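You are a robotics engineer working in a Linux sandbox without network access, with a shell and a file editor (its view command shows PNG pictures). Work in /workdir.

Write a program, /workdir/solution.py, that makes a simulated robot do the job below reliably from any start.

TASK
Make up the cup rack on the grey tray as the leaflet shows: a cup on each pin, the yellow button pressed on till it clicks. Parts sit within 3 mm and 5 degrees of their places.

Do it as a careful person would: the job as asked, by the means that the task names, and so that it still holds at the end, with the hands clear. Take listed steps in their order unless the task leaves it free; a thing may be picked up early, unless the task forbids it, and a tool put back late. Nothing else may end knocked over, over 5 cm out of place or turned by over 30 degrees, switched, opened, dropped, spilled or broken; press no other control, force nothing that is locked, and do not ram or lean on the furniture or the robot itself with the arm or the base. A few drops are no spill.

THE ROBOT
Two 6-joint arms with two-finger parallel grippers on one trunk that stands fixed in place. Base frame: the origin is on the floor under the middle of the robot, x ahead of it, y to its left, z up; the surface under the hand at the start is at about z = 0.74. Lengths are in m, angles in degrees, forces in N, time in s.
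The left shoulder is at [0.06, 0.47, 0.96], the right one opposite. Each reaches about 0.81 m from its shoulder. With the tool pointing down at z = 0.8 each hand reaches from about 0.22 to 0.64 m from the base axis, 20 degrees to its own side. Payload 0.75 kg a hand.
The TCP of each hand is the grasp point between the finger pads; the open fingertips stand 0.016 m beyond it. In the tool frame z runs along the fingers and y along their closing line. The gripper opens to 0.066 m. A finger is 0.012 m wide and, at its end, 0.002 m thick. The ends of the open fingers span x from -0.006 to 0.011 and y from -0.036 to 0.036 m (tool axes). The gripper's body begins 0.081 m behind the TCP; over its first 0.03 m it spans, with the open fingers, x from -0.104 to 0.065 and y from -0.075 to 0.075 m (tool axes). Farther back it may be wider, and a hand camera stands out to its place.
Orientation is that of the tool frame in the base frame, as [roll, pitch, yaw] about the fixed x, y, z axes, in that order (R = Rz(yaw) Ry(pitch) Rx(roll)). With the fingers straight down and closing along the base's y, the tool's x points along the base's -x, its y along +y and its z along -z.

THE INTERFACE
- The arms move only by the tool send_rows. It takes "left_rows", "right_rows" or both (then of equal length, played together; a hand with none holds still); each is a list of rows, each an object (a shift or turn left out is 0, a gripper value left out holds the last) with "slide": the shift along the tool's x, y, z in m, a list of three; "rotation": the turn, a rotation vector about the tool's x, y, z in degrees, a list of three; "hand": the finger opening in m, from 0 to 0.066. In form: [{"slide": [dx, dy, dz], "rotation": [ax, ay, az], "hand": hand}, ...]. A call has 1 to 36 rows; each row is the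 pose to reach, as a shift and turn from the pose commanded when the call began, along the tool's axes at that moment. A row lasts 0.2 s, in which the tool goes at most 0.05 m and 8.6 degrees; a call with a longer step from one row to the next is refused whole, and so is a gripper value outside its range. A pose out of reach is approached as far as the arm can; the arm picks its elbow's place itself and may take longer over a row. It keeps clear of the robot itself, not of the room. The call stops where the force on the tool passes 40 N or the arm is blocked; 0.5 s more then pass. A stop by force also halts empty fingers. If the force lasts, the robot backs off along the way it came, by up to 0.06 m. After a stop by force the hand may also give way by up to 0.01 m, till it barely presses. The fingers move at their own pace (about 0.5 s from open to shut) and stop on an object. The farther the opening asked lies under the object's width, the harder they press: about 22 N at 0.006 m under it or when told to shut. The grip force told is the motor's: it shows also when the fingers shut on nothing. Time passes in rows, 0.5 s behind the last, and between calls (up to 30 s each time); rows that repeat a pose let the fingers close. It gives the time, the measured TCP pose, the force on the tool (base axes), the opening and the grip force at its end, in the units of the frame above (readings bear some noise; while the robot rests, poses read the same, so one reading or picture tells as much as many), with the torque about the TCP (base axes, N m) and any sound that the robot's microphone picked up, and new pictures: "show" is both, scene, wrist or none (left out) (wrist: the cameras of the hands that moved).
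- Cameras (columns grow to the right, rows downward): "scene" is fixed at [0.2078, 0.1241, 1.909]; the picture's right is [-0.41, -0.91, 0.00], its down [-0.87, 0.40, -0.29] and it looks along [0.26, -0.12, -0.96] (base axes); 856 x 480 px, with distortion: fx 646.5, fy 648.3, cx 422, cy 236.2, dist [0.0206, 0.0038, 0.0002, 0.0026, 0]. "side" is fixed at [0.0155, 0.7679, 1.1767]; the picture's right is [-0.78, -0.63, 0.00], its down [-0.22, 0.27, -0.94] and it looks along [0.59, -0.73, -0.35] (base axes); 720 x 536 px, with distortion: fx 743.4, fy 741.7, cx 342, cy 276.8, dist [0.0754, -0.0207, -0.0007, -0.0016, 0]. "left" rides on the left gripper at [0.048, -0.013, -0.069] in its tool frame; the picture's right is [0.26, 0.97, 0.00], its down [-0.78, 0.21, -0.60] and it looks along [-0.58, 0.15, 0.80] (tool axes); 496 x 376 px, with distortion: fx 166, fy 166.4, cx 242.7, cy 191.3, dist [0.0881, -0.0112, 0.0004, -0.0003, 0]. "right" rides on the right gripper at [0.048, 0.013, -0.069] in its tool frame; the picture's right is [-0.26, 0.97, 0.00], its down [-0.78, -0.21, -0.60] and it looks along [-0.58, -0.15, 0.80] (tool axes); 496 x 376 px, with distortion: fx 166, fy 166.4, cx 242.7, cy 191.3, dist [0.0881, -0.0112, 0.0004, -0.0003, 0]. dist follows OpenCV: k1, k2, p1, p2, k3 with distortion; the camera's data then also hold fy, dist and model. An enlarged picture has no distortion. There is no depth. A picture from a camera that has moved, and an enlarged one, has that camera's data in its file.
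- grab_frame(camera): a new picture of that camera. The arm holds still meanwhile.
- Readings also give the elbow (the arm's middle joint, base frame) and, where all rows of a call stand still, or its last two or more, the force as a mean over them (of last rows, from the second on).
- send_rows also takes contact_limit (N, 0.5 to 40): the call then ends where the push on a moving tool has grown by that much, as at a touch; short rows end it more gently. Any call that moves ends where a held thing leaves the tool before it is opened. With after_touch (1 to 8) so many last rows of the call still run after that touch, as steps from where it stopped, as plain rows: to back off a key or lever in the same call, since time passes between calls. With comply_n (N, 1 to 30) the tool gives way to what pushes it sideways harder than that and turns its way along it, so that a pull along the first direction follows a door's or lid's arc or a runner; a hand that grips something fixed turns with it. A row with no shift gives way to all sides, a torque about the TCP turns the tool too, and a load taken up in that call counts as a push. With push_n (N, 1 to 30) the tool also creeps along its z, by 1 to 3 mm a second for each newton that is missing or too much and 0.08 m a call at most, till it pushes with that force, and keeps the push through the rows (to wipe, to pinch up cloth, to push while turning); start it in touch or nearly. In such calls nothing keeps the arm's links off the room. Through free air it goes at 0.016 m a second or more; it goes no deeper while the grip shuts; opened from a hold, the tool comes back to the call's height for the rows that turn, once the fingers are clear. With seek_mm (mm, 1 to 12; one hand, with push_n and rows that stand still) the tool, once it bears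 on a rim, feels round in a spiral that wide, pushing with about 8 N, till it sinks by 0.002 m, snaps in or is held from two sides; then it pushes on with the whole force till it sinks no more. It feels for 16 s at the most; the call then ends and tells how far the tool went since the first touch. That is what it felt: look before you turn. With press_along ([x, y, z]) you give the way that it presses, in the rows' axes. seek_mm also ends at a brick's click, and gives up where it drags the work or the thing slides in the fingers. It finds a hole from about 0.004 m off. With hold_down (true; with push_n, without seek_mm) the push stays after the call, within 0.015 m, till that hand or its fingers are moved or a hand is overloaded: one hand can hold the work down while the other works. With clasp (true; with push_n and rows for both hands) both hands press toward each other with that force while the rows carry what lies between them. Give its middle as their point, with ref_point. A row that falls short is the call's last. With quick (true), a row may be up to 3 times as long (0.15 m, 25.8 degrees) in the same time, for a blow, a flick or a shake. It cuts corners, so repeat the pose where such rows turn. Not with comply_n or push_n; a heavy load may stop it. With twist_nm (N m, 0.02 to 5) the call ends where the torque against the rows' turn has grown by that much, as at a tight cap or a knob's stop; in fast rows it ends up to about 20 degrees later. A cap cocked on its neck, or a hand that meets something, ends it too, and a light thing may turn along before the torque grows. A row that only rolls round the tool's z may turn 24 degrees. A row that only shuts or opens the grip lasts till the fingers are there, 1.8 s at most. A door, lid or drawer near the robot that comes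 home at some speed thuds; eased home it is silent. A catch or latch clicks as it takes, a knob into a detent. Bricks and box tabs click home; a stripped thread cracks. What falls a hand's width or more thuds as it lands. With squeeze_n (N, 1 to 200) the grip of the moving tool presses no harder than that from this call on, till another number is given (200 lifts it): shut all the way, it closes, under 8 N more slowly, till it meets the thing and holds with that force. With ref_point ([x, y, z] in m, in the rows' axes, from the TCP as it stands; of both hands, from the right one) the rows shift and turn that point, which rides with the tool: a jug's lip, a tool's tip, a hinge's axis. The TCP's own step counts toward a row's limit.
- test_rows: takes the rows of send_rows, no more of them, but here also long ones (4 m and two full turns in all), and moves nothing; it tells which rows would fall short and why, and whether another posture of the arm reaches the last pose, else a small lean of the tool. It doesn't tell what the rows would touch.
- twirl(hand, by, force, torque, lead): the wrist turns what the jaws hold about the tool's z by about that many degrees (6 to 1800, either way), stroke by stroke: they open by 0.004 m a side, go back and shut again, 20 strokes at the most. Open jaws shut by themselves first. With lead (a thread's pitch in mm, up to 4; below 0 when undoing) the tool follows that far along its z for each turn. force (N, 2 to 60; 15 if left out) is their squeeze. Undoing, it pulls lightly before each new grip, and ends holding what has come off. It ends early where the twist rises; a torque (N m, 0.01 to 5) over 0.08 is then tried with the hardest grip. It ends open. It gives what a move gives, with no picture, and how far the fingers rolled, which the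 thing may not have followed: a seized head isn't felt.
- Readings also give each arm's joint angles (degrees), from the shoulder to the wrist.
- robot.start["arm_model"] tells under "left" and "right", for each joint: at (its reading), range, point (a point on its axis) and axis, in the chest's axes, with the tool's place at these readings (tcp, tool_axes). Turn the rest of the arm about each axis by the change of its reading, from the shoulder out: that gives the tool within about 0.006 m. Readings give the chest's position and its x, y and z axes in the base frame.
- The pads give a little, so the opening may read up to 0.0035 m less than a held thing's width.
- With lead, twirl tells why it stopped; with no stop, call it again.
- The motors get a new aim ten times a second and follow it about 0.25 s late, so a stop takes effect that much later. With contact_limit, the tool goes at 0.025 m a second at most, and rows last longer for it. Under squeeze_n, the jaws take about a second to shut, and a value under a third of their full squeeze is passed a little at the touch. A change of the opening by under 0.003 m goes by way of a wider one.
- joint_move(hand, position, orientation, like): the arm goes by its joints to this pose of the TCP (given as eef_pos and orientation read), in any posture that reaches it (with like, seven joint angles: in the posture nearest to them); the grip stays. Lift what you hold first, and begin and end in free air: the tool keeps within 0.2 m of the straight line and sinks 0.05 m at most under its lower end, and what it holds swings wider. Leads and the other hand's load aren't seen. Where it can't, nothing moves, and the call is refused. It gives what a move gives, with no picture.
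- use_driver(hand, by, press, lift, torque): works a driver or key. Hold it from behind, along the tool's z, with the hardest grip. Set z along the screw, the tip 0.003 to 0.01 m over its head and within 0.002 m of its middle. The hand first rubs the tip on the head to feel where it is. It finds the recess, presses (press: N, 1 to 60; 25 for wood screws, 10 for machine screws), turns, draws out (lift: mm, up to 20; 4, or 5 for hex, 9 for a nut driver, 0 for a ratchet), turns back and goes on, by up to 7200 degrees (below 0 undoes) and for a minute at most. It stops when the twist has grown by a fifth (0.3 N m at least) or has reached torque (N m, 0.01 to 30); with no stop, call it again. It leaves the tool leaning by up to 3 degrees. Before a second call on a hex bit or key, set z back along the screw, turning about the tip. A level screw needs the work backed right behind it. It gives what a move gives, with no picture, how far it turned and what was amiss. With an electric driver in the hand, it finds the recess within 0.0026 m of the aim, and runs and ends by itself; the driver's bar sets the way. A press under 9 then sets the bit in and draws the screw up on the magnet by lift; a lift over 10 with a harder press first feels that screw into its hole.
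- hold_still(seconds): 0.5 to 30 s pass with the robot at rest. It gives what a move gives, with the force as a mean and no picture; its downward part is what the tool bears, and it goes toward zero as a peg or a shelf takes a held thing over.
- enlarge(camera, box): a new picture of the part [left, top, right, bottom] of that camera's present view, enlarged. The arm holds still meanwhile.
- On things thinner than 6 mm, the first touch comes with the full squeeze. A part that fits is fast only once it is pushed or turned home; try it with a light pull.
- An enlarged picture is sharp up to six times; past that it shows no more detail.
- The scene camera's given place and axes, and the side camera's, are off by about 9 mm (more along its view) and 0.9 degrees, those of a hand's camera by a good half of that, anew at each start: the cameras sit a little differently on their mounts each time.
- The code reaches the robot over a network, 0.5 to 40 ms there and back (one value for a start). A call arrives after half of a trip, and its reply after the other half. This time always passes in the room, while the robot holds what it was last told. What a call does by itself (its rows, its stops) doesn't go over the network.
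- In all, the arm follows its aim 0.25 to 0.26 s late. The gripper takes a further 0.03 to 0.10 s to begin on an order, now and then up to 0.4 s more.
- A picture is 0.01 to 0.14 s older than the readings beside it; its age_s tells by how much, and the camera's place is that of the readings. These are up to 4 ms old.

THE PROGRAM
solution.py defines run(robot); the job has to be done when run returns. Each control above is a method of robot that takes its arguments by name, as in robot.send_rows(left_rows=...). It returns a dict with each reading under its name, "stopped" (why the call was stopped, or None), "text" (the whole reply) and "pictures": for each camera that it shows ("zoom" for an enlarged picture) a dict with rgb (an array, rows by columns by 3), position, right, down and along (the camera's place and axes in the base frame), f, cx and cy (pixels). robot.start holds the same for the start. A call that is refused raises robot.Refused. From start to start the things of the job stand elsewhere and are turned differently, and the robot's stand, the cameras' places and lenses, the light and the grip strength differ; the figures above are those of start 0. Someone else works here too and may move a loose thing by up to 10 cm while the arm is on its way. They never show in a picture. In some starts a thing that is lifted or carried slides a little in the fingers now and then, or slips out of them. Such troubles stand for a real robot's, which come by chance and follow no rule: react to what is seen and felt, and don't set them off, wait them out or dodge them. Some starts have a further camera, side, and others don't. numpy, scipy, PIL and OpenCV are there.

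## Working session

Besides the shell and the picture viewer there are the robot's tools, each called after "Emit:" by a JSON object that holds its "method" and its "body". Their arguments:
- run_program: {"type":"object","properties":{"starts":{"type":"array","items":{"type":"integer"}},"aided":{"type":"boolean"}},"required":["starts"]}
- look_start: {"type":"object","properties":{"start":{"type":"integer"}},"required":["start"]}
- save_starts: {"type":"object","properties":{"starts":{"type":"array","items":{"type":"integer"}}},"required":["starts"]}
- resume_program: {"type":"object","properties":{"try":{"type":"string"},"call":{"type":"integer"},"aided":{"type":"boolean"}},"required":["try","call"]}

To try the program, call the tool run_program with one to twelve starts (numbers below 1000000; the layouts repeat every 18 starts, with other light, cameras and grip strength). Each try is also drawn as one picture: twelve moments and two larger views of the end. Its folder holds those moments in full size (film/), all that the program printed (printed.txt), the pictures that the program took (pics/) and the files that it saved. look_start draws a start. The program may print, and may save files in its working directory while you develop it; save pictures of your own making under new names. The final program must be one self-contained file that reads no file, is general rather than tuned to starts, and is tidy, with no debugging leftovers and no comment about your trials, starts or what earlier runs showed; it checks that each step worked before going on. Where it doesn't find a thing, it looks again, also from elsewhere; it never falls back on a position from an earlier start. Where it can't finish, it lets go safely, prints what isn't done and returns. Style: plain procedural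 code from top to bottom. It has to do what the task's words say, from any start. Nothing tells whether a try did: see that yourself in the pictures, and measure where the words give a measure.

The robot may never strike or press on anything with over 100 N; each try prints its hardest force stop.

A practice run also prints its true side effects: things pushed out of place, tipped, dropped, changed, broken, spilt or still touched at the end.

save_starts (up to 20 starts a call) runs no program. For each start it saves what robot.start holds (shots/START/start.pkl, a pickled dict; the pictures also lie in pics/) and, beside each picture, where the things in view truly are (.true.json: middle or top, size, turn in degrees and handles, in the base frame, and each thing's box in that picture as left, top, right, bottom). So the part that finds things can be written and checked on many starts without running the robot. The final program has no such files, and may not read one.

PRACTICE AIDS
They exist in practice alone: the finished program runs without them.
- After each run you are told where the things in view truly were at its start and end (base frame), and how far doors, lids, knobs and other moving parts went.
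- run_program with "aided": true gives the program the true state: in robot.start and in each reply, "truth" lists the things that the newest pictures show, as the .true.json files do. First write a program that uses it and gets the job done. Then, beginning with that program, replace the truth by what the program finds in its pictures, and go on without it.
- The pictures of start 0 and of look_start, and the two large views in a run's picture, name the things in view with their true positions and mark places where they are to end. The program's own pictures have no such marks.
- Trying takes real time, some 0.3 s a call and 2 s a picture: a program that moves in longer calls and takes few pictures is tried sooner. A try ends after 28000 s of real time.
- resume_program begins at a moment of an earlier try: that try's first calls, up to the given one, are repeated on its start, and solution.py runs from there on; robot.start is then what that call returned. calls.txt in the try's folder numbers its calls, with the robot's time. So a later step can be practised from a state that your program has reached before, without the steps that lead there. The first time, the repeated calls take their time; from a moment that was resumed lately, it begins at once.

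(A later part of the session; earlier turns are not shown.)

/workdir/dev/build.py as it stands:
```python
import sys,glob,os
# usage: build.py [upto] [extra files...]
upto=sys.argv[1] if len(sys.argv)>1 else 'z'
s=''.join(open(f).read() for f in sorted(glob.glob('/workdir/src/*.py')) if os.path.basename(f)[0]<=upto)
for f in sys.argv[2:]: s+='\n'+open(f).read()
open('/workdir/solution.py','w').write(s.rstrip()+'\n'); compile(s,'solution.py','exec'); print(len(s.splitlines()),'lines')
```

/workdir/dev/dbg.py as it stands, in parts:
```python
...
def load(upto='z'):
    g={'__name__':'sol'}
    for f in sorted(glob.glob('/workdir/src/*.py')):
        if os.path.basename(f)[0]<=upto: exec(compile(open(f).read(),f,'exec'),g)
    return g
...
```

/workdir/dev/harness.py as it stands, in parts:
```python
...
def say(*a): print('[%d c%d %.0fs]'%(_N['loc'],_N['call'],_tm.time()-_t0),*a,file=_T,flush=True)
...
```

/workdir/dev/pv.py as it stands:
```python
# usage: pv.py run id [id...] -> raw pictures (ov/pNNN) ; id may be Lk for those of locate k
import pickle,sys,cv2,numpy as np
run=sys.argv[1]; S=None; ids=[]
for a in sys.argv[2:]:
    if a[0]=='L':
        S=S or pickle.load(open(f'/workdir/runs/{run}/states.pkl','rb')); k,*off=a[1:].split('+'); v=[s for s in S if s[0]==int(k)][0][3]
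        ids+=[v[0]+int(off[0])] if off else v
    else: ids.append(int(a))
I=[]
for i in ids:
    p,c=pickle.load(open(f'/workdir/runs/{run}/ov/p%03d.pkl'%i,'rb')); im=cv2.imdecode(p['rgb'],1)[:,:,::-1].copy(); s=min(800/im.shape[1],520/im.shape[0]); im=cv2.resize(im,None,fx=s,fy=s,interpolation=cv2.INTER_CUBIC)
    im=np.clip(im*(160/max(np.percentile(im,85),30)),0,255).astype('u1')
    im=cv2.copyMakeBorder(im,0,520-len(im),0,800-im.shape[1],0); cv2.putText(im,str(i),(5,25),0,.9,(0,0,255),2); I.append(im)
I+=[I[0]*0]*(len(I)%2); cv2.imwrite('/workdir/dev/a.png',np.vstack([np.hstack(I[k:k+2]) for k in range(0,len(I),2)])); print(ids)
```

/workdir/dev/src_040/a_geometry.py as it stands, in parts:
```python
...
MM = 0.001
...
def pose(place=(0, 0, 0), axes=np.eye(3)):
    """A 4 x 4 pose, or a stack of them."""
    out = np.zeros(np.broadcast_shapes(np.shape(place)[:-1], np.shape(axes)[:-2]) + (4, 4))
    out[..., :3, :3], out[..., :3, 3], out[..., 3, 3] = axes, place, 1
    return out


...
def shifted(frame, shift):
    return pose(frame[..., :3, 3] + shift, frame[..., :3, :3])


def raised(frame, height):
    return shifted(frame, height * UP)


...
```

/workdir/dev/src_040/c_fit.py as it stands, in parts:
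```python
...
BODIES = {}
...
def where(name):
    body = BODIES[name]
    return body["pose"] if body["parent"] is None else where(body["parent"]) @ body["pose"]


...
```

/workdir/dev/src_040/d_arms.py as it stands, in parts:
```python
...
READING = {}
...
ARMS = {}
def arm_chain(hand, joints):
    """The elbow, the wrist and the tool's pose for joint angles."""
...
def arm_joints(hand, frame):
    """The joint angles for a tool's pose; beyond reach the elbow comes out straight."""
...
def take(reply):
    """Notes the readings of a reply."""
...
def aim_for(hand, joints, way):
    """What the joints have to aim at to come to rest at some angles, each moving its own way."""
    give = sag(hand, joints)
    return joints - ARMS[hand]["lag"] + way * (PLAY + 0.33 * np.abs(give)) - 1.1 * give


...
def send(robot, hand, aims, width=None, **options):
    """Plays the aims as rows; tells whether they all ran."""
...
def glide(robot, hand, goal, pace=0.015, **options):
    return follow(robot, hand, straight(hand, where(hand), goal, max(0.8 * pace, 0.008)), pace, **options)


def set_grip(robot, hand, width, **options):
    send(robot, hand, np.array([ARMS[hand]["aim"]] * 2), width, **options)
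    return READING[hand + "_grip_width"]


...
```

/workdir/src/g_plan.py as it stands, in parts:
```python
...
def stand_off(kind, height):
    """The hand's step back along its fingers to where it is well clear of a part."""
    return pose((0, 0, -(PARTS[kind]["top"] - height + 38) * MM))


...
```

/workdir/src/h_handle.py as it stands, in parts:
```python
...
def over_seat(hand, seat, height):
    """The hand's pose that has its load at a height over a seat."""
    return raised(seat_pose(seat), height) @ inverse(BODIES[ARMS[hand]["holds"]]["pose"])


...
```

Emit:
{"method": "resume_program", "body": {"try": "046_start222", "call": 574, "aided": true}}

```text
start 222: the program ran to its end; ended at 786 s after 22 calls; force stops 0; side effects: none; picture: runs/048_start222/film.png
truly, at the start (base frame, m): rack bar middle [0.668, -0.135, 0.749], turned -96.0 degrees; mandrel pin middle [0.533, -0.407, 0.824], turned -62.0 degrees; trimmed cup middle [0.365, -0.056, 0.784], turned 116.0 degrees; mandrel pin middle [0.586, -0.379, 0.824], turned -62.0 degrees; trimmed cup middle [0.46, 0.304, 0.784], turned -116.0 degrees; mandrel pin middle [0.639, -0.351, 0.824], turned -62.0 degrees; trimmed cup middle [0.474, 0.202, 0.784], turned -106.0 degrees; mandrel pin middle [0.587, -0.446, 0.824], turned -62.0 degrees; trimmed cup middle [0.561, 0.235, 0.784], turned -85.0 degrees; mandrel pin middle [0.64, -0.418, 0.824], turned -62.0 degrees; trimmed cup middle [0.343, 0.07, 0.784], turned 67.0 degrees; lot button middle [0.439, -0.327, 0.748], turned 140.0 degrees; grey set-up tray middle [0.538, -0.09, 0.761], turned -90.0 degrees; pin block middle [0.6, -0.405, 0.755], turned -62.0 degrees
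truly, at the end (base frame, m): rack bar middle [0.537, -0.091, 0.769], turned -90.0 degrees; mandrel pin middle [0.537, -0.231, 0.832], turned -46.0 degrees; trimmed cup middle [0.536, -0.163, 0.863], turned 140.0 degrees; mandrel pin middle [0.537, -0.091, 0.832], turned -69.0 degrees; mandrel pin middle [0.537, -0.021, 0.832], turned -63.0 degrees; trimmed cup middle [0.536, -0.092, 0.863], turned -103.0 degrees; mandrel pin middle [0.537, -0.161, 0.832], turned -56.0 degrees; trimmed cup middle [0.536, 0.049, 0.863], turned -117.0 degrees; mandrel pin middle [0.537, 0.049, 0.832], turned -32.0 degrees; trimmed cup middle [0.536, -0.231, 0.863], turned 32.0 degrees; lot button middle [0.492, 0.015, 0.766], turned -165.0 degrees; grey set-up tray middle [0.538, -0.09, 0.761], turned -90.0 degrees; leaflet middle [0.838, 0.039, 0.873], turned -86.0 degrees
6,49,863/0/-117.0
off 770.1 w2 g538,-90,761/0/-90.0 m537,-231,832/0/-46.0 m537,-161,832/0/-56.0 m537,-91,832/0/-69.0 m537,-21,832/0/-63.0 m537,49,832/0/-32.0 r537,-91,769/0/-90.0 t536,-231,863/0/32.0 t536,-163,863/0/140.0 t536,-92,863/0/-103.0 t536,49,863/0/-117.0
off 770.1 w2 g538,-90,761/0/-90.0 m537,-231,832/0/-46.0 m537,-161,832/0/-56.0 m537,-91,832/0/-69.0 m537,-21,832/0/-63.0 m537,49,832/0/-32.0 r537,-91,769/0/-90.0 t536,-231,863/0/32.0 t536,-163,863/0/140.0 t536,-92,863/0/-103.0 t536,49,863/0/-117.0
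off 770.1 w2 g538,-90,761/0/-90.0 m537,-231,832/0/-46.0 m537,-161,832/0/-56.0 m537,-91,832/0/-69.0 m537,-21,832/0/-63.0 m537,49,832/0/-32.0 r537,-91,769/0/-90.0 t536,-231,863/0/32.0 t536,-163,863/0/140.0 t536,-92,863/0/-103.0 t536,49,863/0/-117.0
off 770.1 w1 g538,-90,761/0/-90.0 m537,-231,832/0/-46.0 m537,-161,832/0/-56.0 m537,-91,832/0/-69.0 m537,-21,832/0/-63.0 m537,49,832/0/-32.0 r537,-91,769/0/-90.0 t536,-231,863/0/32.0 t536,-163,863/0/140.0 t536,-92,863/0/-103.0 t536,49,863/0/-117.0
later 770.1 w2 g538,-90,761/0/-90.0 m537,-231,832/0/-46.0 m537,-161,832/0/-56.0 m537,-91,832/0/-69.0 m537,-21,832/0/-63.0 m537,49,832/0/-32.0 r537,-91,769/0/-90.0 t536,-231,863/0/32.0 t536,-163,863/0/140.0 t536,-92,863/0/-103.0 t536,49,863/0/-117.0
later 770.1 w4 g538,-90,761/0/-90.0 m537,-231,832/0/-46.0 m537,-161,832/0/-56.0 m537,-91,832/0/-69.0 m537,-21,832/0/-63.0 m537,49,832/0/-32.0 r537,-91,769/0/-90.0 t536,-231,863/0/32.0 t536,-163,863/0/140.0 t536,-92,863/0/-103.0 t536,49,863/0/-117.0
later 770.1 w3 g538,-90,761/0/-90.0 m537,-231,832/0/-46.0 m537,-161,832/0/-56.0 m537,-91,832/0/-69.0 m537,-21,832/0/-63.0 m537,49,832/0/-32.0 r537,-91,769/0/-90.0 t536,-231,863/0/32.0 t536,-163,863/0/140.0 t536,-92,863/0/-103.0 t536,49,863/0/-117.0
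later 770.1 w3 g538,-90,761/0/-90.0 m537,-231,832/0/-46.0 m537,-161,832/0/-56.0 m537,-91,832/0/-69.0 m537,-21,832/0/-63.0 m537,49,832/0/-32.0 r537,-91,769/0/-90.0 t536,-231,863/0/32.0 t536,-163,863/0/140.0 t536,-92,863/0/-103.0 t536,49,863/0/-117.0
later 770.1 w3 g538,-90,761/0/-90.0 m537,-231,832/0/-46.0 m537,-161,832/0/-56.0 m537,-91,832/0/-69.0 m537,-21,832/0/-63.0 m537,49,832/0/-32.0 r537,-91,769/0/-90.0 t536,-231,863/0/32.0 t536,-163,863/0/140.0 t536,-92,863/0/-103.0 t536,49,863/0/-117.0
later 770.1 w3 g538,-90,761/0/-90.0 m537,-231,832/0/-46.0 m537,-161,832/0/-56.0 m537,-91,832/0/-69.0 m537,-21,832/0/-63.0 m537,49,832/0/-32.0 r537,-91,769/0/-90.0 t536,-231,863/0/32.0 t536,-163,863/0/140.0 t536,-92,863/0/-103.0 t536,49,863/0/-117.0
```

```bash
cd /workdir; head -7 runs/048_start222/printed.txt | cut -c1-260; cut -c1-200 runs/048_start222/trace.txt; cat runs/048_start222/calls.txt | tail -22 | head -12
```

```text
before 764.1 w2 g538,-90,761/0/-90.0 m537,-231,832/0/-46.0 m537,-161,832/0/-55.0 m537,-91,832/0/-69.0 m537,-21,832/0/-64.0 m537,49,833/1/-30.0 r537,-91,769/0/-90.0 t536,-230,863/0/32.0 t536,-162,863/0/140.0 t536,-92,863/0/-103.0 t536,50,868/1/-118.0
before 764.1 w2 g538,-90,761/0/-90.0 m537,-231,832/0/-46.0 m537,-161,832/0/-55.0 m537,-91,832/0/-69.0 m537,-21,832/0/-64.0 m537,49,833/1/-30.0 r537,-91,769/0/-90.0 t536,-230,863/0/32.0 t536,-162,863/0/140.0 t536,-92,863/0/-103.0 t536,50,868/1/-118.0
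light 765.2 w2 g538,-90,761/0/-90.0 m537,-231,832/0/-46.0 m537,-161,832/0/-55.0 m537,-91,832/0/-69.0 m537,-21,832/0/-64.0 m536,50,833/2/-30.0 r537,-91,769/0/-90.0 t536,-230,863/0/32.0 t536,-162,863/0/140.0 t536,-92,863/0/-103.0 t535,52,865/2/-118.0
light 765.2 w2 g538,-90,761/0/-90.0 m537,-231,832/0/-46.0 m537,-161,832/0/-55.0 m537,-91,832/0/-69.0 m537,-21,832/0/-64.0 m536,50,833/2/-30.0 r537,-91,769/0/-90.0 t536,-230,863/0/32.0 t536,-162,863/0/140.0 t536,-92,863/0/-103.0 t535,52,865/2/-118.0
open 766.5 w2 g538,-90,761/0/-90.0 m537,-231,832/0/-46.0 m537,-161,832/0/-56.0 m537,-91,832/0/-69.0 m537,-21,832/0/-63.0 m537,49,832/0/-32.0 r537,-91,769/0/-90.0 t536,-231,863/0/32.0 t536,-163,863/0/140.0 t536,-92,863/0/-103.0 t536,49,863/0/-117.0
open 766.5 w2 g538,-90,761/0/-90.0 m537,-231,832/0/-46.0 m537,-161,832/0/-56.0 m537,-91,832/0/-69.0 m537,-21,832/0/-63.0 m537,49,832/0/-32.0 r537,-91,769/0/-90.0 t536,-231,863/0/32.0 t536,-163,863/0/140.0 t536,-92,863/0/-103.0 t536,49,863/0/-117.0
wide 767.5 w2 g538,-90,761/0/-90.0 m537,-231,832/0/-46.0 m537,-161,832/0/-56.0 m537,-91,832/0/-69.0 m537,-21,832/0/-63.0 m537,49,832/0/-32.0 r537,-91,769/0/-90.0 t536,-231,863/0/32.0 t536,-163,863/0/140.0 t536,-92,863/0/-103.0 t536,49,863/0/-117.0
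[0 c3 5s]     send_rows l {'squeeze_n': 1, 'n': 2} t765 [536.5  57.4 885.5] F [-1.7, 1.2, -0.5] w41.9 3.4   
[0 c6 11s]     send_rows l {'n': 2} t766 [537.3  57.2 885.7] F [3.3, -1.4, 1.4] w45.0 0.0   
[0 c9 16s]     send_rows l {'squeeze_n': 200, 'n': 2} t768 [537.2  57.  885.6] F [0.4, -1.0, 1.5] w54.9 0.0   
[0 c12 20s]     send_rows l {'n': 10} t770 [509.7  78.2 947.2] F [11.6, -10.9, -0.8] w54.9 0.2   
[0 c12 20s]       err [-3.7  0.3 -0.9] dq [-0.7 -2.4  4.2 -4.9  4.3 -0.6] q [-40.  33.  66.  -3.  55.   2.] way [ 1 -1  1 -1  1 -1]
575 764.2 s grab_frame
576 764.3 s grab_frame
577 765.2 s send_rows
578 765.3 s grab_frame
579 765.3 s grab_frame
580 766.5 s send_rows
581 766.5 s grab_frame
582 766.5 s grab_frame
583 767.5 s send_rows
584 767.5 s grab_frame
585 767.6 s grab_frame
586 770.1 s send_rows
```

```bash
cd /workdir; cat > dev/jit.py <<'E'
import pickle, json, time
def restore(robot,r,number):
    S=pickle.load(open('/workdir/runs/%s/states.pkl'%r,'rb')); e=[s for s in S if s[0]==number][0]
    BODIES.update(e[1]); ARMS.update(e[2])
    for n,p in e[-1].items(): BODIES[n]['pose']=p
    READING.update(robot.start)
def truth(robot):
    r=robot.grab_frame(camera='scene')
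    return sorted([t for t in r['truth'] if t['name'] in('mandrel pin','rack bar','grey set-up tray') or t['name']=='trimmed cup' and t['centre'][2]>.8],key=lambda t:(t['name'],t['centre'][1]))
def note(*a): say('##',*a)
def watch(robot,label,n=1,dt=0):
    for k in range(n):
        t0=time.time(); dt and take(robot.hold_still(seconds=dt)); w=time.time()-t0; T=truth(robot)
        note(label,'%.1f w%.1f'%(READING['time'],w),*['%s%.0f,%.0f,%.0f/%s/%.0f'%(t['name'][0],*(np.array(t['centre'])*1e3)[:3]%100,t.get('tilt'),t['yaw']) for t in T if t['name'][0]!='t' or abs(t['centre'][1]-where('pin 4')[1,3])<.03])
    return w
def shaking(robot):
    t0=time.time(); take(robot.hold_still(seconds=1)); return time.time()-t0
E
cat > dev/e4.py <<'E'
def run(robot):
    restore(robot,'046_start222',174); hand='left'; seat=('pin 4',pose((0,0,58*MM)))
    G=over_seat(hand,seat,1*MM); ARMS[hand].update(holds=None,bears=0)
    for k,d in enumerate([(0,3),(3,0),(0,-4),(-4,0),(4,4),(-5,-5),(6,0),(0,7),(-8,0),(8,8)]):
        w=set_grip(robot,hand,0,squeeze_n=1)
        glide(robot,hand,shifted(G,np.r_[d,0]*MM),0.005,free=False); watch(robot,'pushed %s'%(d,))
        set_grip(robot,hand,55*MM,squeeze_n=200); w=watch(robot,'open',1,1)
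        if w>2.5: break
        glide(robot,hand,G,0.005)
    glide(robot,hand,where(hand)@stand_off('cup',56),0.012)
    watch(robot,'off',8,1)
E
python3 dev/build.py z dev/jit.py dev/e4.py dev/harness.py
```

```text
2112 lines
```

Emit:
{"method": "resume_program", "body": {"try": "046_start222", "call": 574, "aided": true}}

```text
start 222: the program ran to its end; ended at 785 s after 23 calls; force stops 0; side effects: mk pin3 does not stay where it was left; mk pin4 does not stay where it was left; mk pin0 does not stay where it was left; mk bar does not stay where it was left; mk cup4 does not stay where it was left; mk cup2 does not stay where it was left; picture: runs/049_start222/film.png
truly, at the start (base frame, m): rack bar middle [0.668, -0.135, 0.749], turned -96.0 degrees; mandrel pin middle [0.533, -0.407, 0.824], turned -62.0 degrees; trimmed cup middle [0.365, -0.056, 0.784], turned 116.0 degrees; mandrel pin middle [0.586, -0.379, 0.824], turned -62.0 degrees; trimmed cup middle [0.46, 0.304, 0.784], turned -116.0 degrees; mandrel pin middle [0.639, -0.351, 0.824], turned -62.0 degrees; trimmed cup middle [0.474, 0.202, 0.784], turned -106.0 degrees; mandrel pin middle [0.587, -0.446, 0.824], turned -62.0 degrees; trimmed cup middle [0.561, 0.235, 0.784], turned -85.0 degrees; mandrel pin middle [0.64, -0.418, 0.824], turned -62.0 degrees; trimmed cup middle [0.343, 0.07, 0.784], turned 67.0 degrees; lot button middle [0.439, -0.327, 0.748], turned 140.0 degrees; grey set-up tray middle [0.538, -0.09, 0.761], turned -90.0 degrees; pin block middle [0.6, -0.405, 0.755], turned -62.0 degrees
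truly, at the end (base frame, m): rack bar middle [0.539, -0.088, 0.77], turned -90.0 degrees; mandrel pin middle [0.538, -0.229, 0.834], turned -102.0 degrees; trimmed cup middle [0.537, -0.15, 0.866], turned 43.0 degrees; mandrel pin middle [0.539, -0.089, 0.836], turned 146.0 degrees; mandrel pin middle [0.538, -0.016, 0.835], turned -100.0 degrees; trimmed cup middle [0.538, -0.089, 0.866], turned -74.0 degrees; mandrel pin middle [0.538, -0.154, 0.835], turned -11.0 degrees; trimmed cup middle [0.538, 0.049, 0.867], turned -87.0 degrees; mandrel pin middle [0.539, 0.05, 0.836], turned -124.0 degrees; trimmed cup middle [0.539, -0.229, 0.865], turned -68.0 degrees; lot button middle [0.494, 0.017, 0.766], turned -166.0 degrees; grey set-up tray middle [0.539, -0.088, 0.761], turned -90.0 degrees; leaflet middle [0.838, 0.039, 0.873], turned -86.0 degrees
```

```bash
cd /workdir; grep '##' runs/049_start222/trace.txt | cut -d'#' -f3- | cut -c1-220
```

```text
 pushed (0, 3) 766.5 w0.0 g38,10,61/0/-90 m37,69,32/0/-46 m37,39,32/0/-55 m37,9,32/0/-69 m37,79,32/0/-64 m36,51,33/2/-30 r37,9,69/0/-90 t35,53,63/2/-119
 open 770.4 w5.5 g40,10,61/0/-91 m38,70,33/0/-55 m40,38,33/2/-58 m40,14,38/4/-103 m40,75,34/4/-103 m47,47,34/6/-13 r40,9,69/1/-91 t51,45,65/5/48
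 off 774.4 w6.1 g40,14,61/0/-90 m39,79,33/5/11 m43,44,33/3/-17 m40,11,33/3/-147 m39,79,33/4/-102 m39,53,33/1/-102 r40,13,69/0/-90 t37,52,64/1/-92
 off 775.9 w5.2 g38,14,61/0/-90 m35,71,33/4/10 m42,47,34/5/56 m39,10,33/4/167 m43,80,33/4/-101 m44,52,34/5/-168 r39,14,69/0/-90 t48,50,64/5/-76
 off 777.5 w5.7 g39,13,61/0/-90 m46,71,34/7/34 m39,47,34/5/105 m35,13,34/3/-145 m39,77,34/4/-124 m41,52,33/2/-157 r39,12,70/2/-90 t41,50,64/3/-101
 off 779.1 w5.4 g37,12,61/0/-90 m36,76,34/4/-34 m33,40,33/3/78 m34,12,33/3/-178 m38,80,33/2/-107 m42,49,33/5/-146 r37,12,69/0/-90 t45,47,64/5/110
 off 780.7 w5.6 g38,14,61/0/-91 m36,75,33/0/-36 m38,51,34/6/56 m38,9,34/5/145 m38,89,34/4/-102 m38,57,33/2/-101 r38,15,69/0/-91 t36,58,63/2/-74
 off 782.3 w5.6 g37,11,61/0/-91 m33,69,33/3/-57 m37,41,33/0/86 m39,8,33/2/169 m35,81,34/2/-143 m41,46,33/4/-103 r37,10,69/0/-90 t42,45,64/5/175
 off 783.8 w4.8 g37,11,61/0/-91 m40,72,34/3/-104 m40,46,34/5/-6 m38,12,35/1/144 m48,81,35/9/-169 m43,52,36/3/-124 r37,12,70/3/-91 t44,50,67/3/-166
 off 785.4 w5.3 g39,12,61/0/-91 m41,71,33/3/-103 m37,46,33/4/-15 m37,10,33/1/146 m41,81,33/2/-102 m38,49,33/2/-124 r38,11,69/0/-90 t36,47,63/2/-87
```

```bash
cd /workdir; cat > dev/e4.py <<'E'
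def run(robot):
    restore(robot,'046_start222',174); hand='left'; seat=('pin 4',pose((0,0,58*MM)))
    G=over_seat(hand,seat,1*MM); ARMS[hand].update(holds=None,bears=0)
    for k,d in enumerate([(0,3),(3,0),(0,-4),(-4,0),(4,4),(-5,-5),(6,0),(0,7),(-8,0),(8,8)]):
        w=set_grip(robot,hand,0,squeeze_n=1)
        glide(robot,hand,shifted(G,np.r_[d,0]*MM),0.005,free=False); watch(robot,'pushed %s'%(d,))
        set_grip(robot,hand,55*MM,squeeze_n=200); w=watch(robot,'open',1,1)
        if w>2.5: break
        glide(robot,hand,G,0.005)
    set_grip(robot,hand,0); watch(robot,'gripped',3,1)
    for b in (-4,-8,-14,-20):
        ARMS[hand]['bears']=b; glide(robot,hand,raised(G,-2*MM),0.005,free=False); watch(robot,'press %d'%b,2,1)
    ARMS[hand]['bears']=0; glide(robot,hand,G,0.005,free=False); watch(robot,'eased',2,1)
E
python3 dev/build.py z dev/jit.py dev/e4.py dev/harness.py
```

```text
2114 lines
```

Emit:
{"method": "resume_program", "body": {"try": "046_start222", "call": 574, "aided": true}}

```text
start 222: the program ran to its end; ended at 848 s after 80 calls; force stops 1, the hardest at 40 N; side effects: mk cup4 does not stay where it was left; mk cup2 does not stay where it was left; mk pin1 does not stay where it was left; mk cup3 does not stay where it was left; picture: runs/050_start222/film.png
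truly, at the start (base frame, m): rack bar middle [0.668, -0.135, 0.749], turned -96.0 degrees; mandrel pin middle [0.533, -0.407, 0.824], turned -62.0 degrees; trimmed cup middle [0.365, -0.056, 0.784], turned 116.0 degrees; mandrel pin middle [0.586, -0.379, 0.824], turned -62.0 degrees; trimmed cup middle [0.46, 0.304, 0.784], turned -116.0 degrees; mandrel pin middle [0.639, -0.351, 0.824], turned -62.0 degrees; trimmed cup middle [0.474, 0.202, 0.784], turned -106.0 degrees; mandrel pin middle [0.587, -0.446, 0.824], turned -62.0 degrees; trimmed cup middle [0.561, 0.235, 0.784], turned -85.0 degrees; mandrel pin middle [0.64, -0.418, 0.824], turned -62.0 degrees; trimmed cup middle [0.343, 0.07, 0.784], turned 67.0 degrees; lot button middle [0.439, -0.327, 0.748], turned 140.0 degrees; grey set-up tray middle [0.538, -0.09, 0.761], turned -90.0 degrees; pin block middle [0.6, -0.405, 0.755], turned -62.0 degrees
truly, at the end (base frame, m): rack bar middle [0.552, -0.1, 0.769], turned -92.0 degrees; mandrel pin middle [0.546, -0.243, 0.834], turned -126.0 degrees; trimmed cup middle [0.551, -0.179, 0.865], turned -46.0 degrees; mandrel pin middle [0.55, -0.101, 0.833], turned 158.0 degrees; trimmed cup middle [0.46, 0.304, 0.784], turned -116.0 degrees; mandrel pin middle [0.552, -0.035, 0.835], turned 32.0 degrees; trimmed cup middle [0.549, -0.102, 0.864], turned -122.0 degrees; mandrel pin middle [0.55, -0.175, 0.834], turned 54.0 degrees; trimmed cup middle [0.555, 0.04, 0.864], turned 153.0 degrees; mandrel pin middle [0.556, 0.041, 0.833], turned -60.0 degrees; trimmed cup middle [0.545, -0.245, 0.864], turned -49.0 degrees; lot button middle [0.509, 0.005, 0.766], turned -167.0 degrees; grey set-up tray middle [0.552, -0.101, 0.761], turned -91.0 degrees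; leaflet middle [0.838, 0.039, 0.873], turned -86.0 degrees
```

```bash
cd /workdir; grep '##' runs/050_start222/trace.txt | cut -d'#' -f3- | cut -c1-220
```

```text
 pushed (0, 3) 766.5 w0.0 g38,10,61/0/-90 m37,69,32/0/-46 m37,39,32/0/-55 m37,9,32/0/-69 m37,79,32/0/-64 m36,51,33/2/-30 r37,9,69/0/-90 t34,53,63/2/-119
 open 770.5 w0.9 g38,10,61/0/-90 m37,69,32/0/-46 m37,39,32/0/-55 m37,9,32/0/-69 m37,79,32/0/-64 m37,49,32/0/-30 r37,9,69/0/-90 t37,50,63/0/-119
 pushed (3, 0) 774.8 w0.0 g38,10,61/0/-90 m37,69,32/0/-46 m37,39,32/0/-55 m37,9,32/0/-69 m37,79,32/0/-64 m38,48,33/1/-30 r37,9,69/0/-90 t39,46,63/2/-118
 open 778.3 w0.8 g38,10,61/0/-90 m37,69,32/0/-46 m37,39,32/0/-55 m37,9,32/0/-69 m37,79,32/0/-64 m37,49,32/0/-30 r37,9,69/0/-90 t38,47,63/0/-118
 pushed (0, -4) 783.1 w0.0 g38,10,61/0/-90 m37,69,32/0/-46 m37,39,32/0/-55 m37,9,32/0/-69 m37,79,32/0/-64 m38,49,33/0/-30 r37,9,69/0/-90 t37,47,63/1/-118
 open 786.6 w0.8 g38,10,61/0/-90 m37,69,32/0/-46 m37,39,32/0/-55 m37,9,32/0/-69 m37,79,32/0/-64 m37,49,32/0/-30 r37,9,69/0/-90 t37,47,63/0/-118
 pushed (-4, 0) 790.5 w0.0 g38,10,61/0/-90 m37,69,32/0/-46 m37,39,32/0/-55 m37,9,32/0/-69 m37,79,32/0/-64 m37,49,33/0/-30 r37,9,69/0/-90 t35,48,63/0/-118
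 open 794.5 w0.9 g38,10,61/0/-90 m37,69,32/0/-46 m37,39,32/0/-55 m37,9,32/0/-69 m37,79,32/0/-64 m37,49,32/0/-30 r37,9,69/0/-90 t36,48,63/0/-118
 pushed (4, 4) 799.3 w0.0 g38,10,61/0/-90 m37,69,32/0/-46 m37,39,32/0/-55 m37,9,32/0/-69 m37,79,32/0/-64 m38,49,33/0/-30 r37,9,69/0/-90 t39,48,63/1/-118
 open 803.7 w0.8 g38,10,61/0/-90 m37,69,32/0/-46 m37,39,32/0/-55 m37,9,32/0/-69 m37,79,32/0/-64 m37,49,32/0/-30 r37,9,69/0/-90 t39,49,63/0/-118
 pushed (-5, -5) 808.4 w0.0 g38,10,61/0/-90 m37,69,32/0/-46 m37,39,32/0/-55 m37,9,32/0/-69 m37,79,32/0/-64 m37,48,33/1/-30 r37,9,69/0/-90 t36,46,63/1/-117
 open 811.6 w0.8 g38,10,61/0/-90 m37,69,32/0/-46 m37,39,32/0/-55 m37,9,32/0/-69 m37,79,32/0/-64 m37,49,32/0/-30 r37,9,69/0/-90 t37,47,63/0/-117
 pushed (6, 0) 815.7 w0.0 g38,10,61/0/-90 m37,69,32/0/-46 m37,39,32/0/-55 m37,9,32/0/-69 m37,79,32/0/-64 m39,48,33/2/-31 r37,9,69/0/-90 t41,46,63/2/-118
 open 818.9 w5.4 g40,11,61/0/-89 m43,68,35/3/-10 m44,37,34/4/47 m39,10,34/2/-119 m39,80,36/1/-148 m41,53,34/3/-55 r40,11,70/2/-89 t41,53,64/3/30
 gripped 822.1 w6.5 g42,13,61/0/-90 m45,76,34/4/-56 m48,43,36/5/57 m43,13,33/1/-144 m45,81,33/3/169 m40,52,33/0/102 r42,12,69/0/-90 t39,50,65/1/15
 gripped 823.6 w6.5 g42,10,61/0/-89 m46,73,36/2/-78 m43,40,34/1/57 m40,14,34/3/-102 m42,76,34/5/125 m40,50,33/1/115 r42,11,69/1/-89 t39,50,65/0/15
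 gripped 825.2 w6.8 g41,9,61/0/-89 m42,65,34/3/-101 m42,42,33/3/82 m41,12,33/3/170 m39,79,33/1/102 m39,48,33/1/26 r41,9,69/0/-89 t38,49,66/0/15
 press -4 828.1 w6.0 g39,9,61/0/-89 m43,71,34/2/-33 m38,38,34/3/79 m42,14,33/5/-145 m32,81,34/5/65 m35,50,33/0/-29 r39,10,69/0/-89 t36,50,64/0/17
 press -4 829.7 w6.3 g39,9,61/0/-88 m43,71,33/2/-31 m45,37,33/4/35 m42,5,33/5/-100 m37,73,33/5/106 m34,50,33/2/-15 r39,9,69/0/-88 t34,49,65/1/16
 press -8 832.4 w7.1 g40,6,61/0/-89 m41,68,33/3/-100 m41,42,33/6/10 m39,2,33/4/171 m33,79,34/5/145 m36,46,33/1/-14 r40,6,69/0/-89 t35,47,63/1/12
 press -8 834.0 w6.4 g43,2,61/0/-90 m44,58,33/3/-103 m39,26,33/5/-34 m44,7,33/6/-126 m42,67,34/4/147 m49,39,33/5/11 r44,1,69/0/-90 t53,37,64/5/-6
 press -14 836.3 w6.0 g47,99,61/0/-92 m38,54,36/7/-126 m48,34,34/5/-13 m46,99,35/2/-86 m55,70,39/5/78 m56,36,37/5/-17 r47,0,70/0/-92 t57,35,69/5/127
 press -14 837.9 w5.3 g47,99,61/0/-92 m43,65,35/6/-128 m46,31,33/3/4 m50,94,34/5/-121 m48,68,34/1/97 m51,42,35/4/-46 r48,98,70/0/-92 t51,43,67/4/-173
 press -20 841.3 w5.1 g49,97,61/0/-92 m51,57,34/8/-149 m54,26,34/8/-37 m56,96,34/7/-103 m59,65,34/7/33 m63,38,34/8/-13 r49,97,70/3/-92 t68,39,64/8/-30
 press -20 842.9 w5.2 g52,98,61/0/-92 m47,58,33/1/-148 m46,24,34/4/32 m57,98,33/4/-105 m59,66,33/4/54 m61,37,33/3/-61 r52,97,69/1/-92 t63,36,64/4/-132
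 eased 846.2 w4.7 g53,2,61/0/-91 m49,64,34/2/-156 m50,27,34/5/56 m54,6,33/4/-171 m54,69,33/3/29 m57,42,33/1/-102 r52,2,69/0/-91 t58,43,64/2/-142
 eased 847.8 w5.3 g52,99,61/0/-91 m46,56,33/4/-126 m51,27,33/4/53 m50,98,33/3/160 m52,64,34/6/32 m55,39,33/1/-59 r52,0,69/0/-92 t53,40,63/1/152
```

```bash
cd /workdir; cat > dev/e4.py <<'E'
def run(robot):
    restore(robot,'046_start222',174); hand='left'; seat=('pin 4',pose((0,0,58*MM))); arm=ARMS[hand]
    def p(l): note(l,np.array(READING[hand+'_eef_pos'])*1e3,'aim-q',(arm_joints(hand,arm['aim'])-arm['joints'])*100,'lag',arm['lag']*100,'way',arm['way'],READING[hand+'_wrist_force'],READING[hand+'_grip_force'])
    p('start')
    for k in range(3): take(robot.hold_still(seconds=1)); p('still')
    for k in range(2): send(robot,hand,np.array([arm['aim']]*2)); p('rows')
    set_grip(robot,hand,0,squeeze_n=10); p('10'); watch(robot,'10')
    set_grip(robot,hand,0,squeeze_n=1); p('light'); watch(robot,'light')
    for k in range(2): take(robot.hold_still(seconds=1)); p('still')
    arm['way']=arm['way']*np.array([0,1,1,0,0,0]); send(robot,hand,np.array([arm_chain(hand,aim_for(hand,arm['joints'],arm['way']))[2]]*2)); p('relaxed')
    for k in range(2): take(robot.hold_still(seconds=1)); p('still')
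E
python3 dev/build.py z dev/jit.py dev/e4.py dev/harness.py
```

```text
2112 lines
```

Emit:
{"method": "resume_program", "body": {"try": "046_start222", "call": 574, "aided": true}}

```text
start 222: the program ran to its end; ended at 780 s after 14 calls; force stops 0; side effects: mk cup3 is still touched; picture: runs/051_start222/film.png
truly, at the start (base frame, m): rack bar middle [0.668, -0.135, 0.749], turned -96.0 degrees; mandrel pin middle [0.533, -0.407, 0.824], turned -62.0 degrees; trimmed cup middle [0.365, -0.056, 0.784], turned 116.0 degrees; mandrel pin middle [0.586, -0.379, 0.824], turned -62.0 degrees; trimmed cup middle [0.46, 0.304, 0.784], turned -116.0 degrees; mandrel pin middle [0.639, -0.351, 0.824], turned -62.0 degrees; trimmed cup middle [0.474, 0.202, 0.784], turned -106.0 degrees; mandrel pin middle [0.587, -0.446, 0.824], turned -62.0 degrees; trimmed cup middle [0.561, 0.235, 0.784], turned -85.0 degrees; mandrel pin middle [0.64, -0.418, 0.824], turned -62.0 degrees; trimmed cup middle [0.343, 0.07, 0.784], turned 67.0 degrees; lot button middle [0.439, -0.327, 0.748], turned 140.0 degrees; grey set-up tray middle [0.538, -0.09, 0.761], turned -90.0 degrees; pin block middle [0.6, -0.405, 0.755], turned -62.0 degrees
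truly, at the end (base frame, m): rack bar middle [0.537, -0.091, 0.769], turned -90.0 degrees; mandrel pin middle [0.537, -0.231, 0.832], turned -46.0 degrees; trimmed cup middle [0.536, -0.162, 0.863], turned 140.0 degrees; mandrel pin middle [0.537, -0.091, 0.832], turned -69.0 degrees; trimmed cup middle [0.46, 0.304, 0.784], turned -116.0 degrees; mandrel pin middle [0.537, -0.021, 0.832], turned -64.0 degrees; trimmed cup middle [0.536, -0.092, 0.863], turned -103.0 degrees; mandrel pin middle [0.537, -0.161, 0.832], turned -55.0 degrees; trimmed cup middle [0.535, 0.052, 0.863], turned -118.0 degrees; mandrel pin middle [0.536, 0.05, 0.833], turned -30.0 degrees; trimmed cup middle [0.536, -0.23, 0.863], turned 32.0 degrees; lot button middle [0.492, 0.015, 0.766], turned -165.0 degrees; grey set-up tray middle [0.538, -0.09, 0.761], turned -90.0 degrees; leaflet middle [0.838, 0.039, 0.873], turned -86.0 degrees
```

```bash
cd /workdir; grep '##' runs/051_start222/trace.txt | cut -d'#' -f3- | cut -c1-220
```

```text
 start [537.6  56.  887.9] aim-q [ 21.8 -87.7 -33.1   0.    4.4  15. ] lag [  0.2 156.8  18.6  50.6 -33.2 -27.3] way [ 1.  1.  1. -1. -1. -1.] [3.5, -3.7, 2.3] 32.7
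 still [537.6  56.1 887.5] aim-q [ 18.1 -95.2 -21.9   1.5  -9.4  11.1] lag [  0.2 156.8  18.6  50.6 -33.2 -27.3] way [ 1.  1.  1. -1. -1. -1.] [3.8, -3.5, 1.5] 32.6
 still [537.4  56.4 887.3] aim-q [ 18.6 -87.5 -40.3  -4.    1.7  23.7] lag [  0.2 156.8  18.6  50.6 -33.2 -27.3] way [ 1.  1.  1. -1. -1. -1.] [2.6, -2.7, 1.6] 33.1
 still [537.4  56.5 886.9] aim-q [ 17.8 -88.2 -46.9  -3.3   8.9  22.3] lag [  0.2 156.8  18.6  50.6 -33.2 -27.3] way [ 1.  1.  1. -1. -1. -1.] [2.4, -2.4, 1.8] 33.0
 rows [537.4  56.4 886.6] aim-q [ 18.7 -98.3 -30.8  -4.4  -7.   24.3] lag [  0.2 156.8  18.6  50.6 -33.2 -27.3] way [ 1.  1.  1. -1. -1. -1.] [1.0, -2.0, 1.5] 33.1
 rows [537.4  56.4 886.5] aim-q [ 18.7 -98.9 -31.7  -4.4  -5.5  24.2] lag [  0.2 156.8  18.6  50.6 -33.2 -27.3] way [ 1.  1.  1. -1. -1. -1.] [1.7, -2.2, 1.7] 33.2
 10 [537.9  57.3 886.2] aim-q [ 17.9 -95.5 -43.2 -38.2   2.8  17.5] lag [  0.2 156.8  18.6  50.6 -33.2 -27.3] way [ 1.  1.  1. -1. -1. -1.] [-3.2, 2.6, 1.3] 10.5
 10 771.6 w0.0 g38,10,61/0/-90 m37,69,32/0/-46 m37,39,32/0/-55 m37,9,32/0/-69 m37,79,32/0/-64 m36,51,33/2/-30 r37,9,69/0/-90 t36,52,66/1/-118
 light [537.8  57.6 885.1] aim-q [ 16.2 -95.2 -65.3 -36.5  24.5  14.2] lag [  0.2 156.8  18.6  50.6 -33.2 -27.3] way [ 1.  1.  1. -1. -1. -1.] [-1.1, -0.4, 1.5] 3.1
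 light 772.6 w0.0 g38,10,61/0/-90 m37,69,32/0/-46 m37,39,32/0/-55 m37,9,32/0/-69 m37,79,32/0/-64 m37,50,33/1/-30 r37,9,69/0/-90 t36,52,65/1/-118
 still [537.7  57.6 884.9] aim-q [ 16.8 -94.5 -70.6 -36.8  29.1  14.9] lag [  0.2 156.8  18.6  50.6 -33.2 -27.3] way [ 1.  1.  1. -1. -1. -1.] [-1.2, 1.0, 0.1] 3.6
 still [537.7  57.6 884.8] aim-q [ 16.8 -95.1 -71.5 -36.7  30.6  14.8] lag [  0.2 156.8  18.6  50.6 -33.2 -27.3] way [ 1.  1.  1. -1. -1. -1.] [-0.9, 1.0, 1.0] 3.7
 relaxed [536.8  58.  883.1] aim-q [  0.7 -85.5 -15.2 -44.2  35.3  32.5] lag [  0.2 156.8  18.6  50.6 -33.2 -27.3] way [ 0.  1.  1. -0. -0. -0.] [4.5, -3.9, 3.6] 3.4
 still [536.7  58.  883. ] aim-q [ -2.3 -84.5 -19.2 -29.5  37.8  20.5] lag [  0.2 156.8  18.6  50.6 -33.2 -27.3] way [ 0.  1.  1. -0. -0. -0.] [4.0, -3.9, 3.2] 3.4
 still [536.6  58.  883. ] aim-q [  0.  -82.4 -23.2 -36.3  40.2  35.8] lag [  0.2 156.8  18.6  50.6 -33.2 -27.3] way [ 0.  1.  1. -0. -0. -0.] [3.4, -3.1, 3.5] 3.6
```

```bash
cd /workdir; awk '/^\[10 .*>> try_plan/{f=1} f{print} /== survey/{if(f)exit}' runs/046_start222/trace.txt | cut -c1-270 | sed -n '12,50p'; cd dev; python3 pv.py 046_start222 L11 L13 L14 L15
```

```text
[12 c42 129s]     send_rows r {'n': 3} t96 [ 657.1 -150.5  770. ] F [-15.2, -6.2, 4.5] w56.0 0.1   
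[12 c42 129s]       err [ 1.5 -1.6 -0.6] dq [-1.3 -0.9  3.7  1.3 -6.   0.8] q [ 21.  66.  43.  36.  47. -77.] way [ 1  1 -1 -1 -1  1]
[12 c43 129s]       trim 2.3 -> 1.3 in 1 z 0.1
[12 c43 129s] << approach True
[12 c44 132s]     send_rows r {'n': 2} t98 [ 656.6 -147.7  770.5] F [-3.5, -2.9, 4.4] w41.6 33.2   
[12 c45 140s]     send_rows r {'n': 31} t104 [ 647.1 -150.8  776.4] F [14.5, 5.4, -9.7] w40.2 32.7   
[12 c45 140s]       err [2.9 0.7 0.7] dq [ 0.1  3.2 -6.2 -0.9 -2.5  5.7] q [  24.   55.   68.   51.   18. -109.] way [ 1 -1  1  1 -1 -1]
[12 c46 144s]     send_rows r {'n': 14} t107 [ 642.8 -151.8  777.3] F [-1.8, -0.2, 0.7] w40.0 33.2 stopped in row 11 (right hand): the force on the tool passed its limit at 40 N (the readings are from after the stop); the commanded pose is now the m  
[12 c46 144s]       err [ -1.5  -1.1 -31. ] dq [  0.2  35.7 -11.3  21.2 -10.8 -17.8] q [  24.   55.   69.   48.   19. -104.] way [0 1 0 0 0 0]
[12 c47 147s]     send_rows r {'n': 14} t110 [ 637.3 -152.9  789.3] F [20.0, 8.4, -19.2] w39.8 33.2   
[12 c48 150s]     send_rows r {'n': 4} t112 [ 633.1 -154.4  784.9] F [1.7, -0.3, -6.7] w39.8 32.9   
[12 c48 150s]       err [-11.6  -4.6 -23.9] dq [ -0.2  13.6   7.3 -15.7  11.5  10.3] q [  24.   53.   71.   44.   22. -102.] way [ 0  0  1 -1  1  1]
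[12 c49 154s]     send_rows r {'n': 12} t115 [ 642.2 -151.4  800.6] F [4.8, 2.7, -12.8] w39.8 33.2   
[12 c49 154s]       err [-1.7 -0.8 -7.6] dq [-0.1  6.7 -0.   3.  -0.6 -0.3] q [  24.   52.   70.   46.   20. -103.] way [ 0 -1 -1  1 -1 -1]
[12 c49 154s] << pick True
[13 c50 155s]   locate bar 0.88 step [-0.3  0.4 -2.   1.5  0.6  0.2] sd [0.2 0.2 0.2 0.2 0.7 0.1] bar:166/0.9
[13 c51 155s]     joint_move r {} t116 [ 642.9 -153.1  793.6] F [-0.1, 0.1, -2.3] w39.8 33.1   
[13 c52 161s]     send_rows r {'n': 36} t119 [ 633.1 -153.7  787.7] F [1.5, 1.0, -0.9] w39.8 33.2 stopped in row 14 (right hand): the force on the tool passed its limit at 40 N (the readings are from after the stop); the commanded pose is now the m  
[13 c52 161s]       err [103.5 -50.7 -47.5] dq [ -35.9   47.3   43.     6.8 -303.4 -145.5] q [ 24.  53.  69.  39.  24. -96.] way [0 1 0 0 0 0]
[13 c52 161s] << travel (False, 'right')
[14 c53 163s]   locate bar 0.84 step [-0.1 -0.2  0.3 -0.1  0.3 -0. ] sd [0.2 0.2 0.2 0.2 0.7 0.2] bar:166/0.8
[14 c54 164s]     joint_move r {} t120 [ 633.3 -155.6  783.9] F [-8.1, -4.3, 2.0] w39.8 33.4   
[14 c55 169s]     send_rows r {'n': 36} t124 [ 624.8 -156.5  788.1] F [0.2, 1.0, -0.8] w39.8 33.1 stopped in row 16 (right hand): the force on the tool passed its limit at 40 N (the readings are from after the stop); the commanded pose is now the m  
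[14 c55 169s]       err [ 93.9 -55.4 -47.7] dq [ -37.1   43.3   32.2  -48.1 -253.7  -90.7] q [ 24.  52.  68.  34.  29. -91.] way [0 1 0 0 0 0]
[14 c55 169s] << travel (False, 'right')
[15 c56 170s]   locate bar 0.88 step [-0.  -0.   0.   0.1 -0.1  0.1] sd [0.2 0.2 0.2 0.2 0.8 0.2] bar:166/0.9
[15 c57 171s]     joint_move r {} t125 [ 628.3 -157.4  787.1] F [2.1, -0.2, 1.0] w39.8 33.0   
[15 c58 181s]     send_rows r {'n': 36} t133 [538.7 -96.8 856.2] F [-0.2, 0.3, -1.3] w39.8 32.9   
[15 c59 184s]     send_rows r {'n': 6} t135 [537.5 -97.  830. ] F [1.3, 1.1, -1.9] w39.8 33.1   
[15 c59 184s]       err [-4.1  2.7 -9. ] dq [ 2.7  8.6  2.4  7.9 -3.5 -4.8] q [ 28.  49.  65.  39.  54. -82.] way [ 1  1  1  1 -1 -1]
[15 c59 184s] << travel (True, 'right')
[16 c60 186s]   locate bar 0.80 step [ 0.2  0.4 -0.2  0.5  0.1 -0.1] sd [0.2 0.2 0.2 0.1 1.1 0.1] bar:169/0.8
[17 c60 186s]   locate right 0.81 step [-0.6  1.2  1.1 -0.1  0.2 -0.3] sd [0.9 1.1 0.7 0.3 0.2 0.2] tray:115/1.0 cup 1:13/0.5 cup 2:33/0.9 cup 3:6/1.0 cup 4:24/0.6 cup 5:15/0.8
[17 c61 188s]     send_rows r {'n': 3} t136 [ 545.  -105.   825.2] F [-12.3, -6.5, -2.6] w39.8 33.1   
[17 c61 188s]       err [ 2.3 -3.1 -2.6] dq [-1.6  1.7 -0.1 -6.4 -3.2  2.4] q [ 28.  49.  65.  38.  53. -82.] way [-1  1 -1 -1 -1 -1]
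[18 c62 189s]   locate bar 0.83 step [ 0.1 -0.1 -0.1 -0.1 -0.4 -0. ] sd [0.2 0.2 0.2 0.1 0.9 0.1] bar:169/0.8
[19 c62 189s]   locate right 0.85 step [-0.1 -0.1 -0.   0.   0.  -0.1] sd [0.7 0.9 0.5 0.2 0.1 0.2] tray:130/1.0 cup 1:14/0.7 cup 2:27/0.9 cup 4:22/0.6 cup 5:15/1.0
[19 c63 190s]     send_rows r {'n': 2} t137 [ 544.4 -101.2  821.6] F [-5.7, -4.0, -2.5] w39.8 32.4   
[19 c63 190s]       err [1.4 1.6 1.7] dq [-0.6 -0.6  0.6  7.4 -3.9 -1.7] q [ 28.  50.  65.  40.  52. -83.] way [ 1  1 -1  1 -1 -1]
[15, 17, 18, 19]
```

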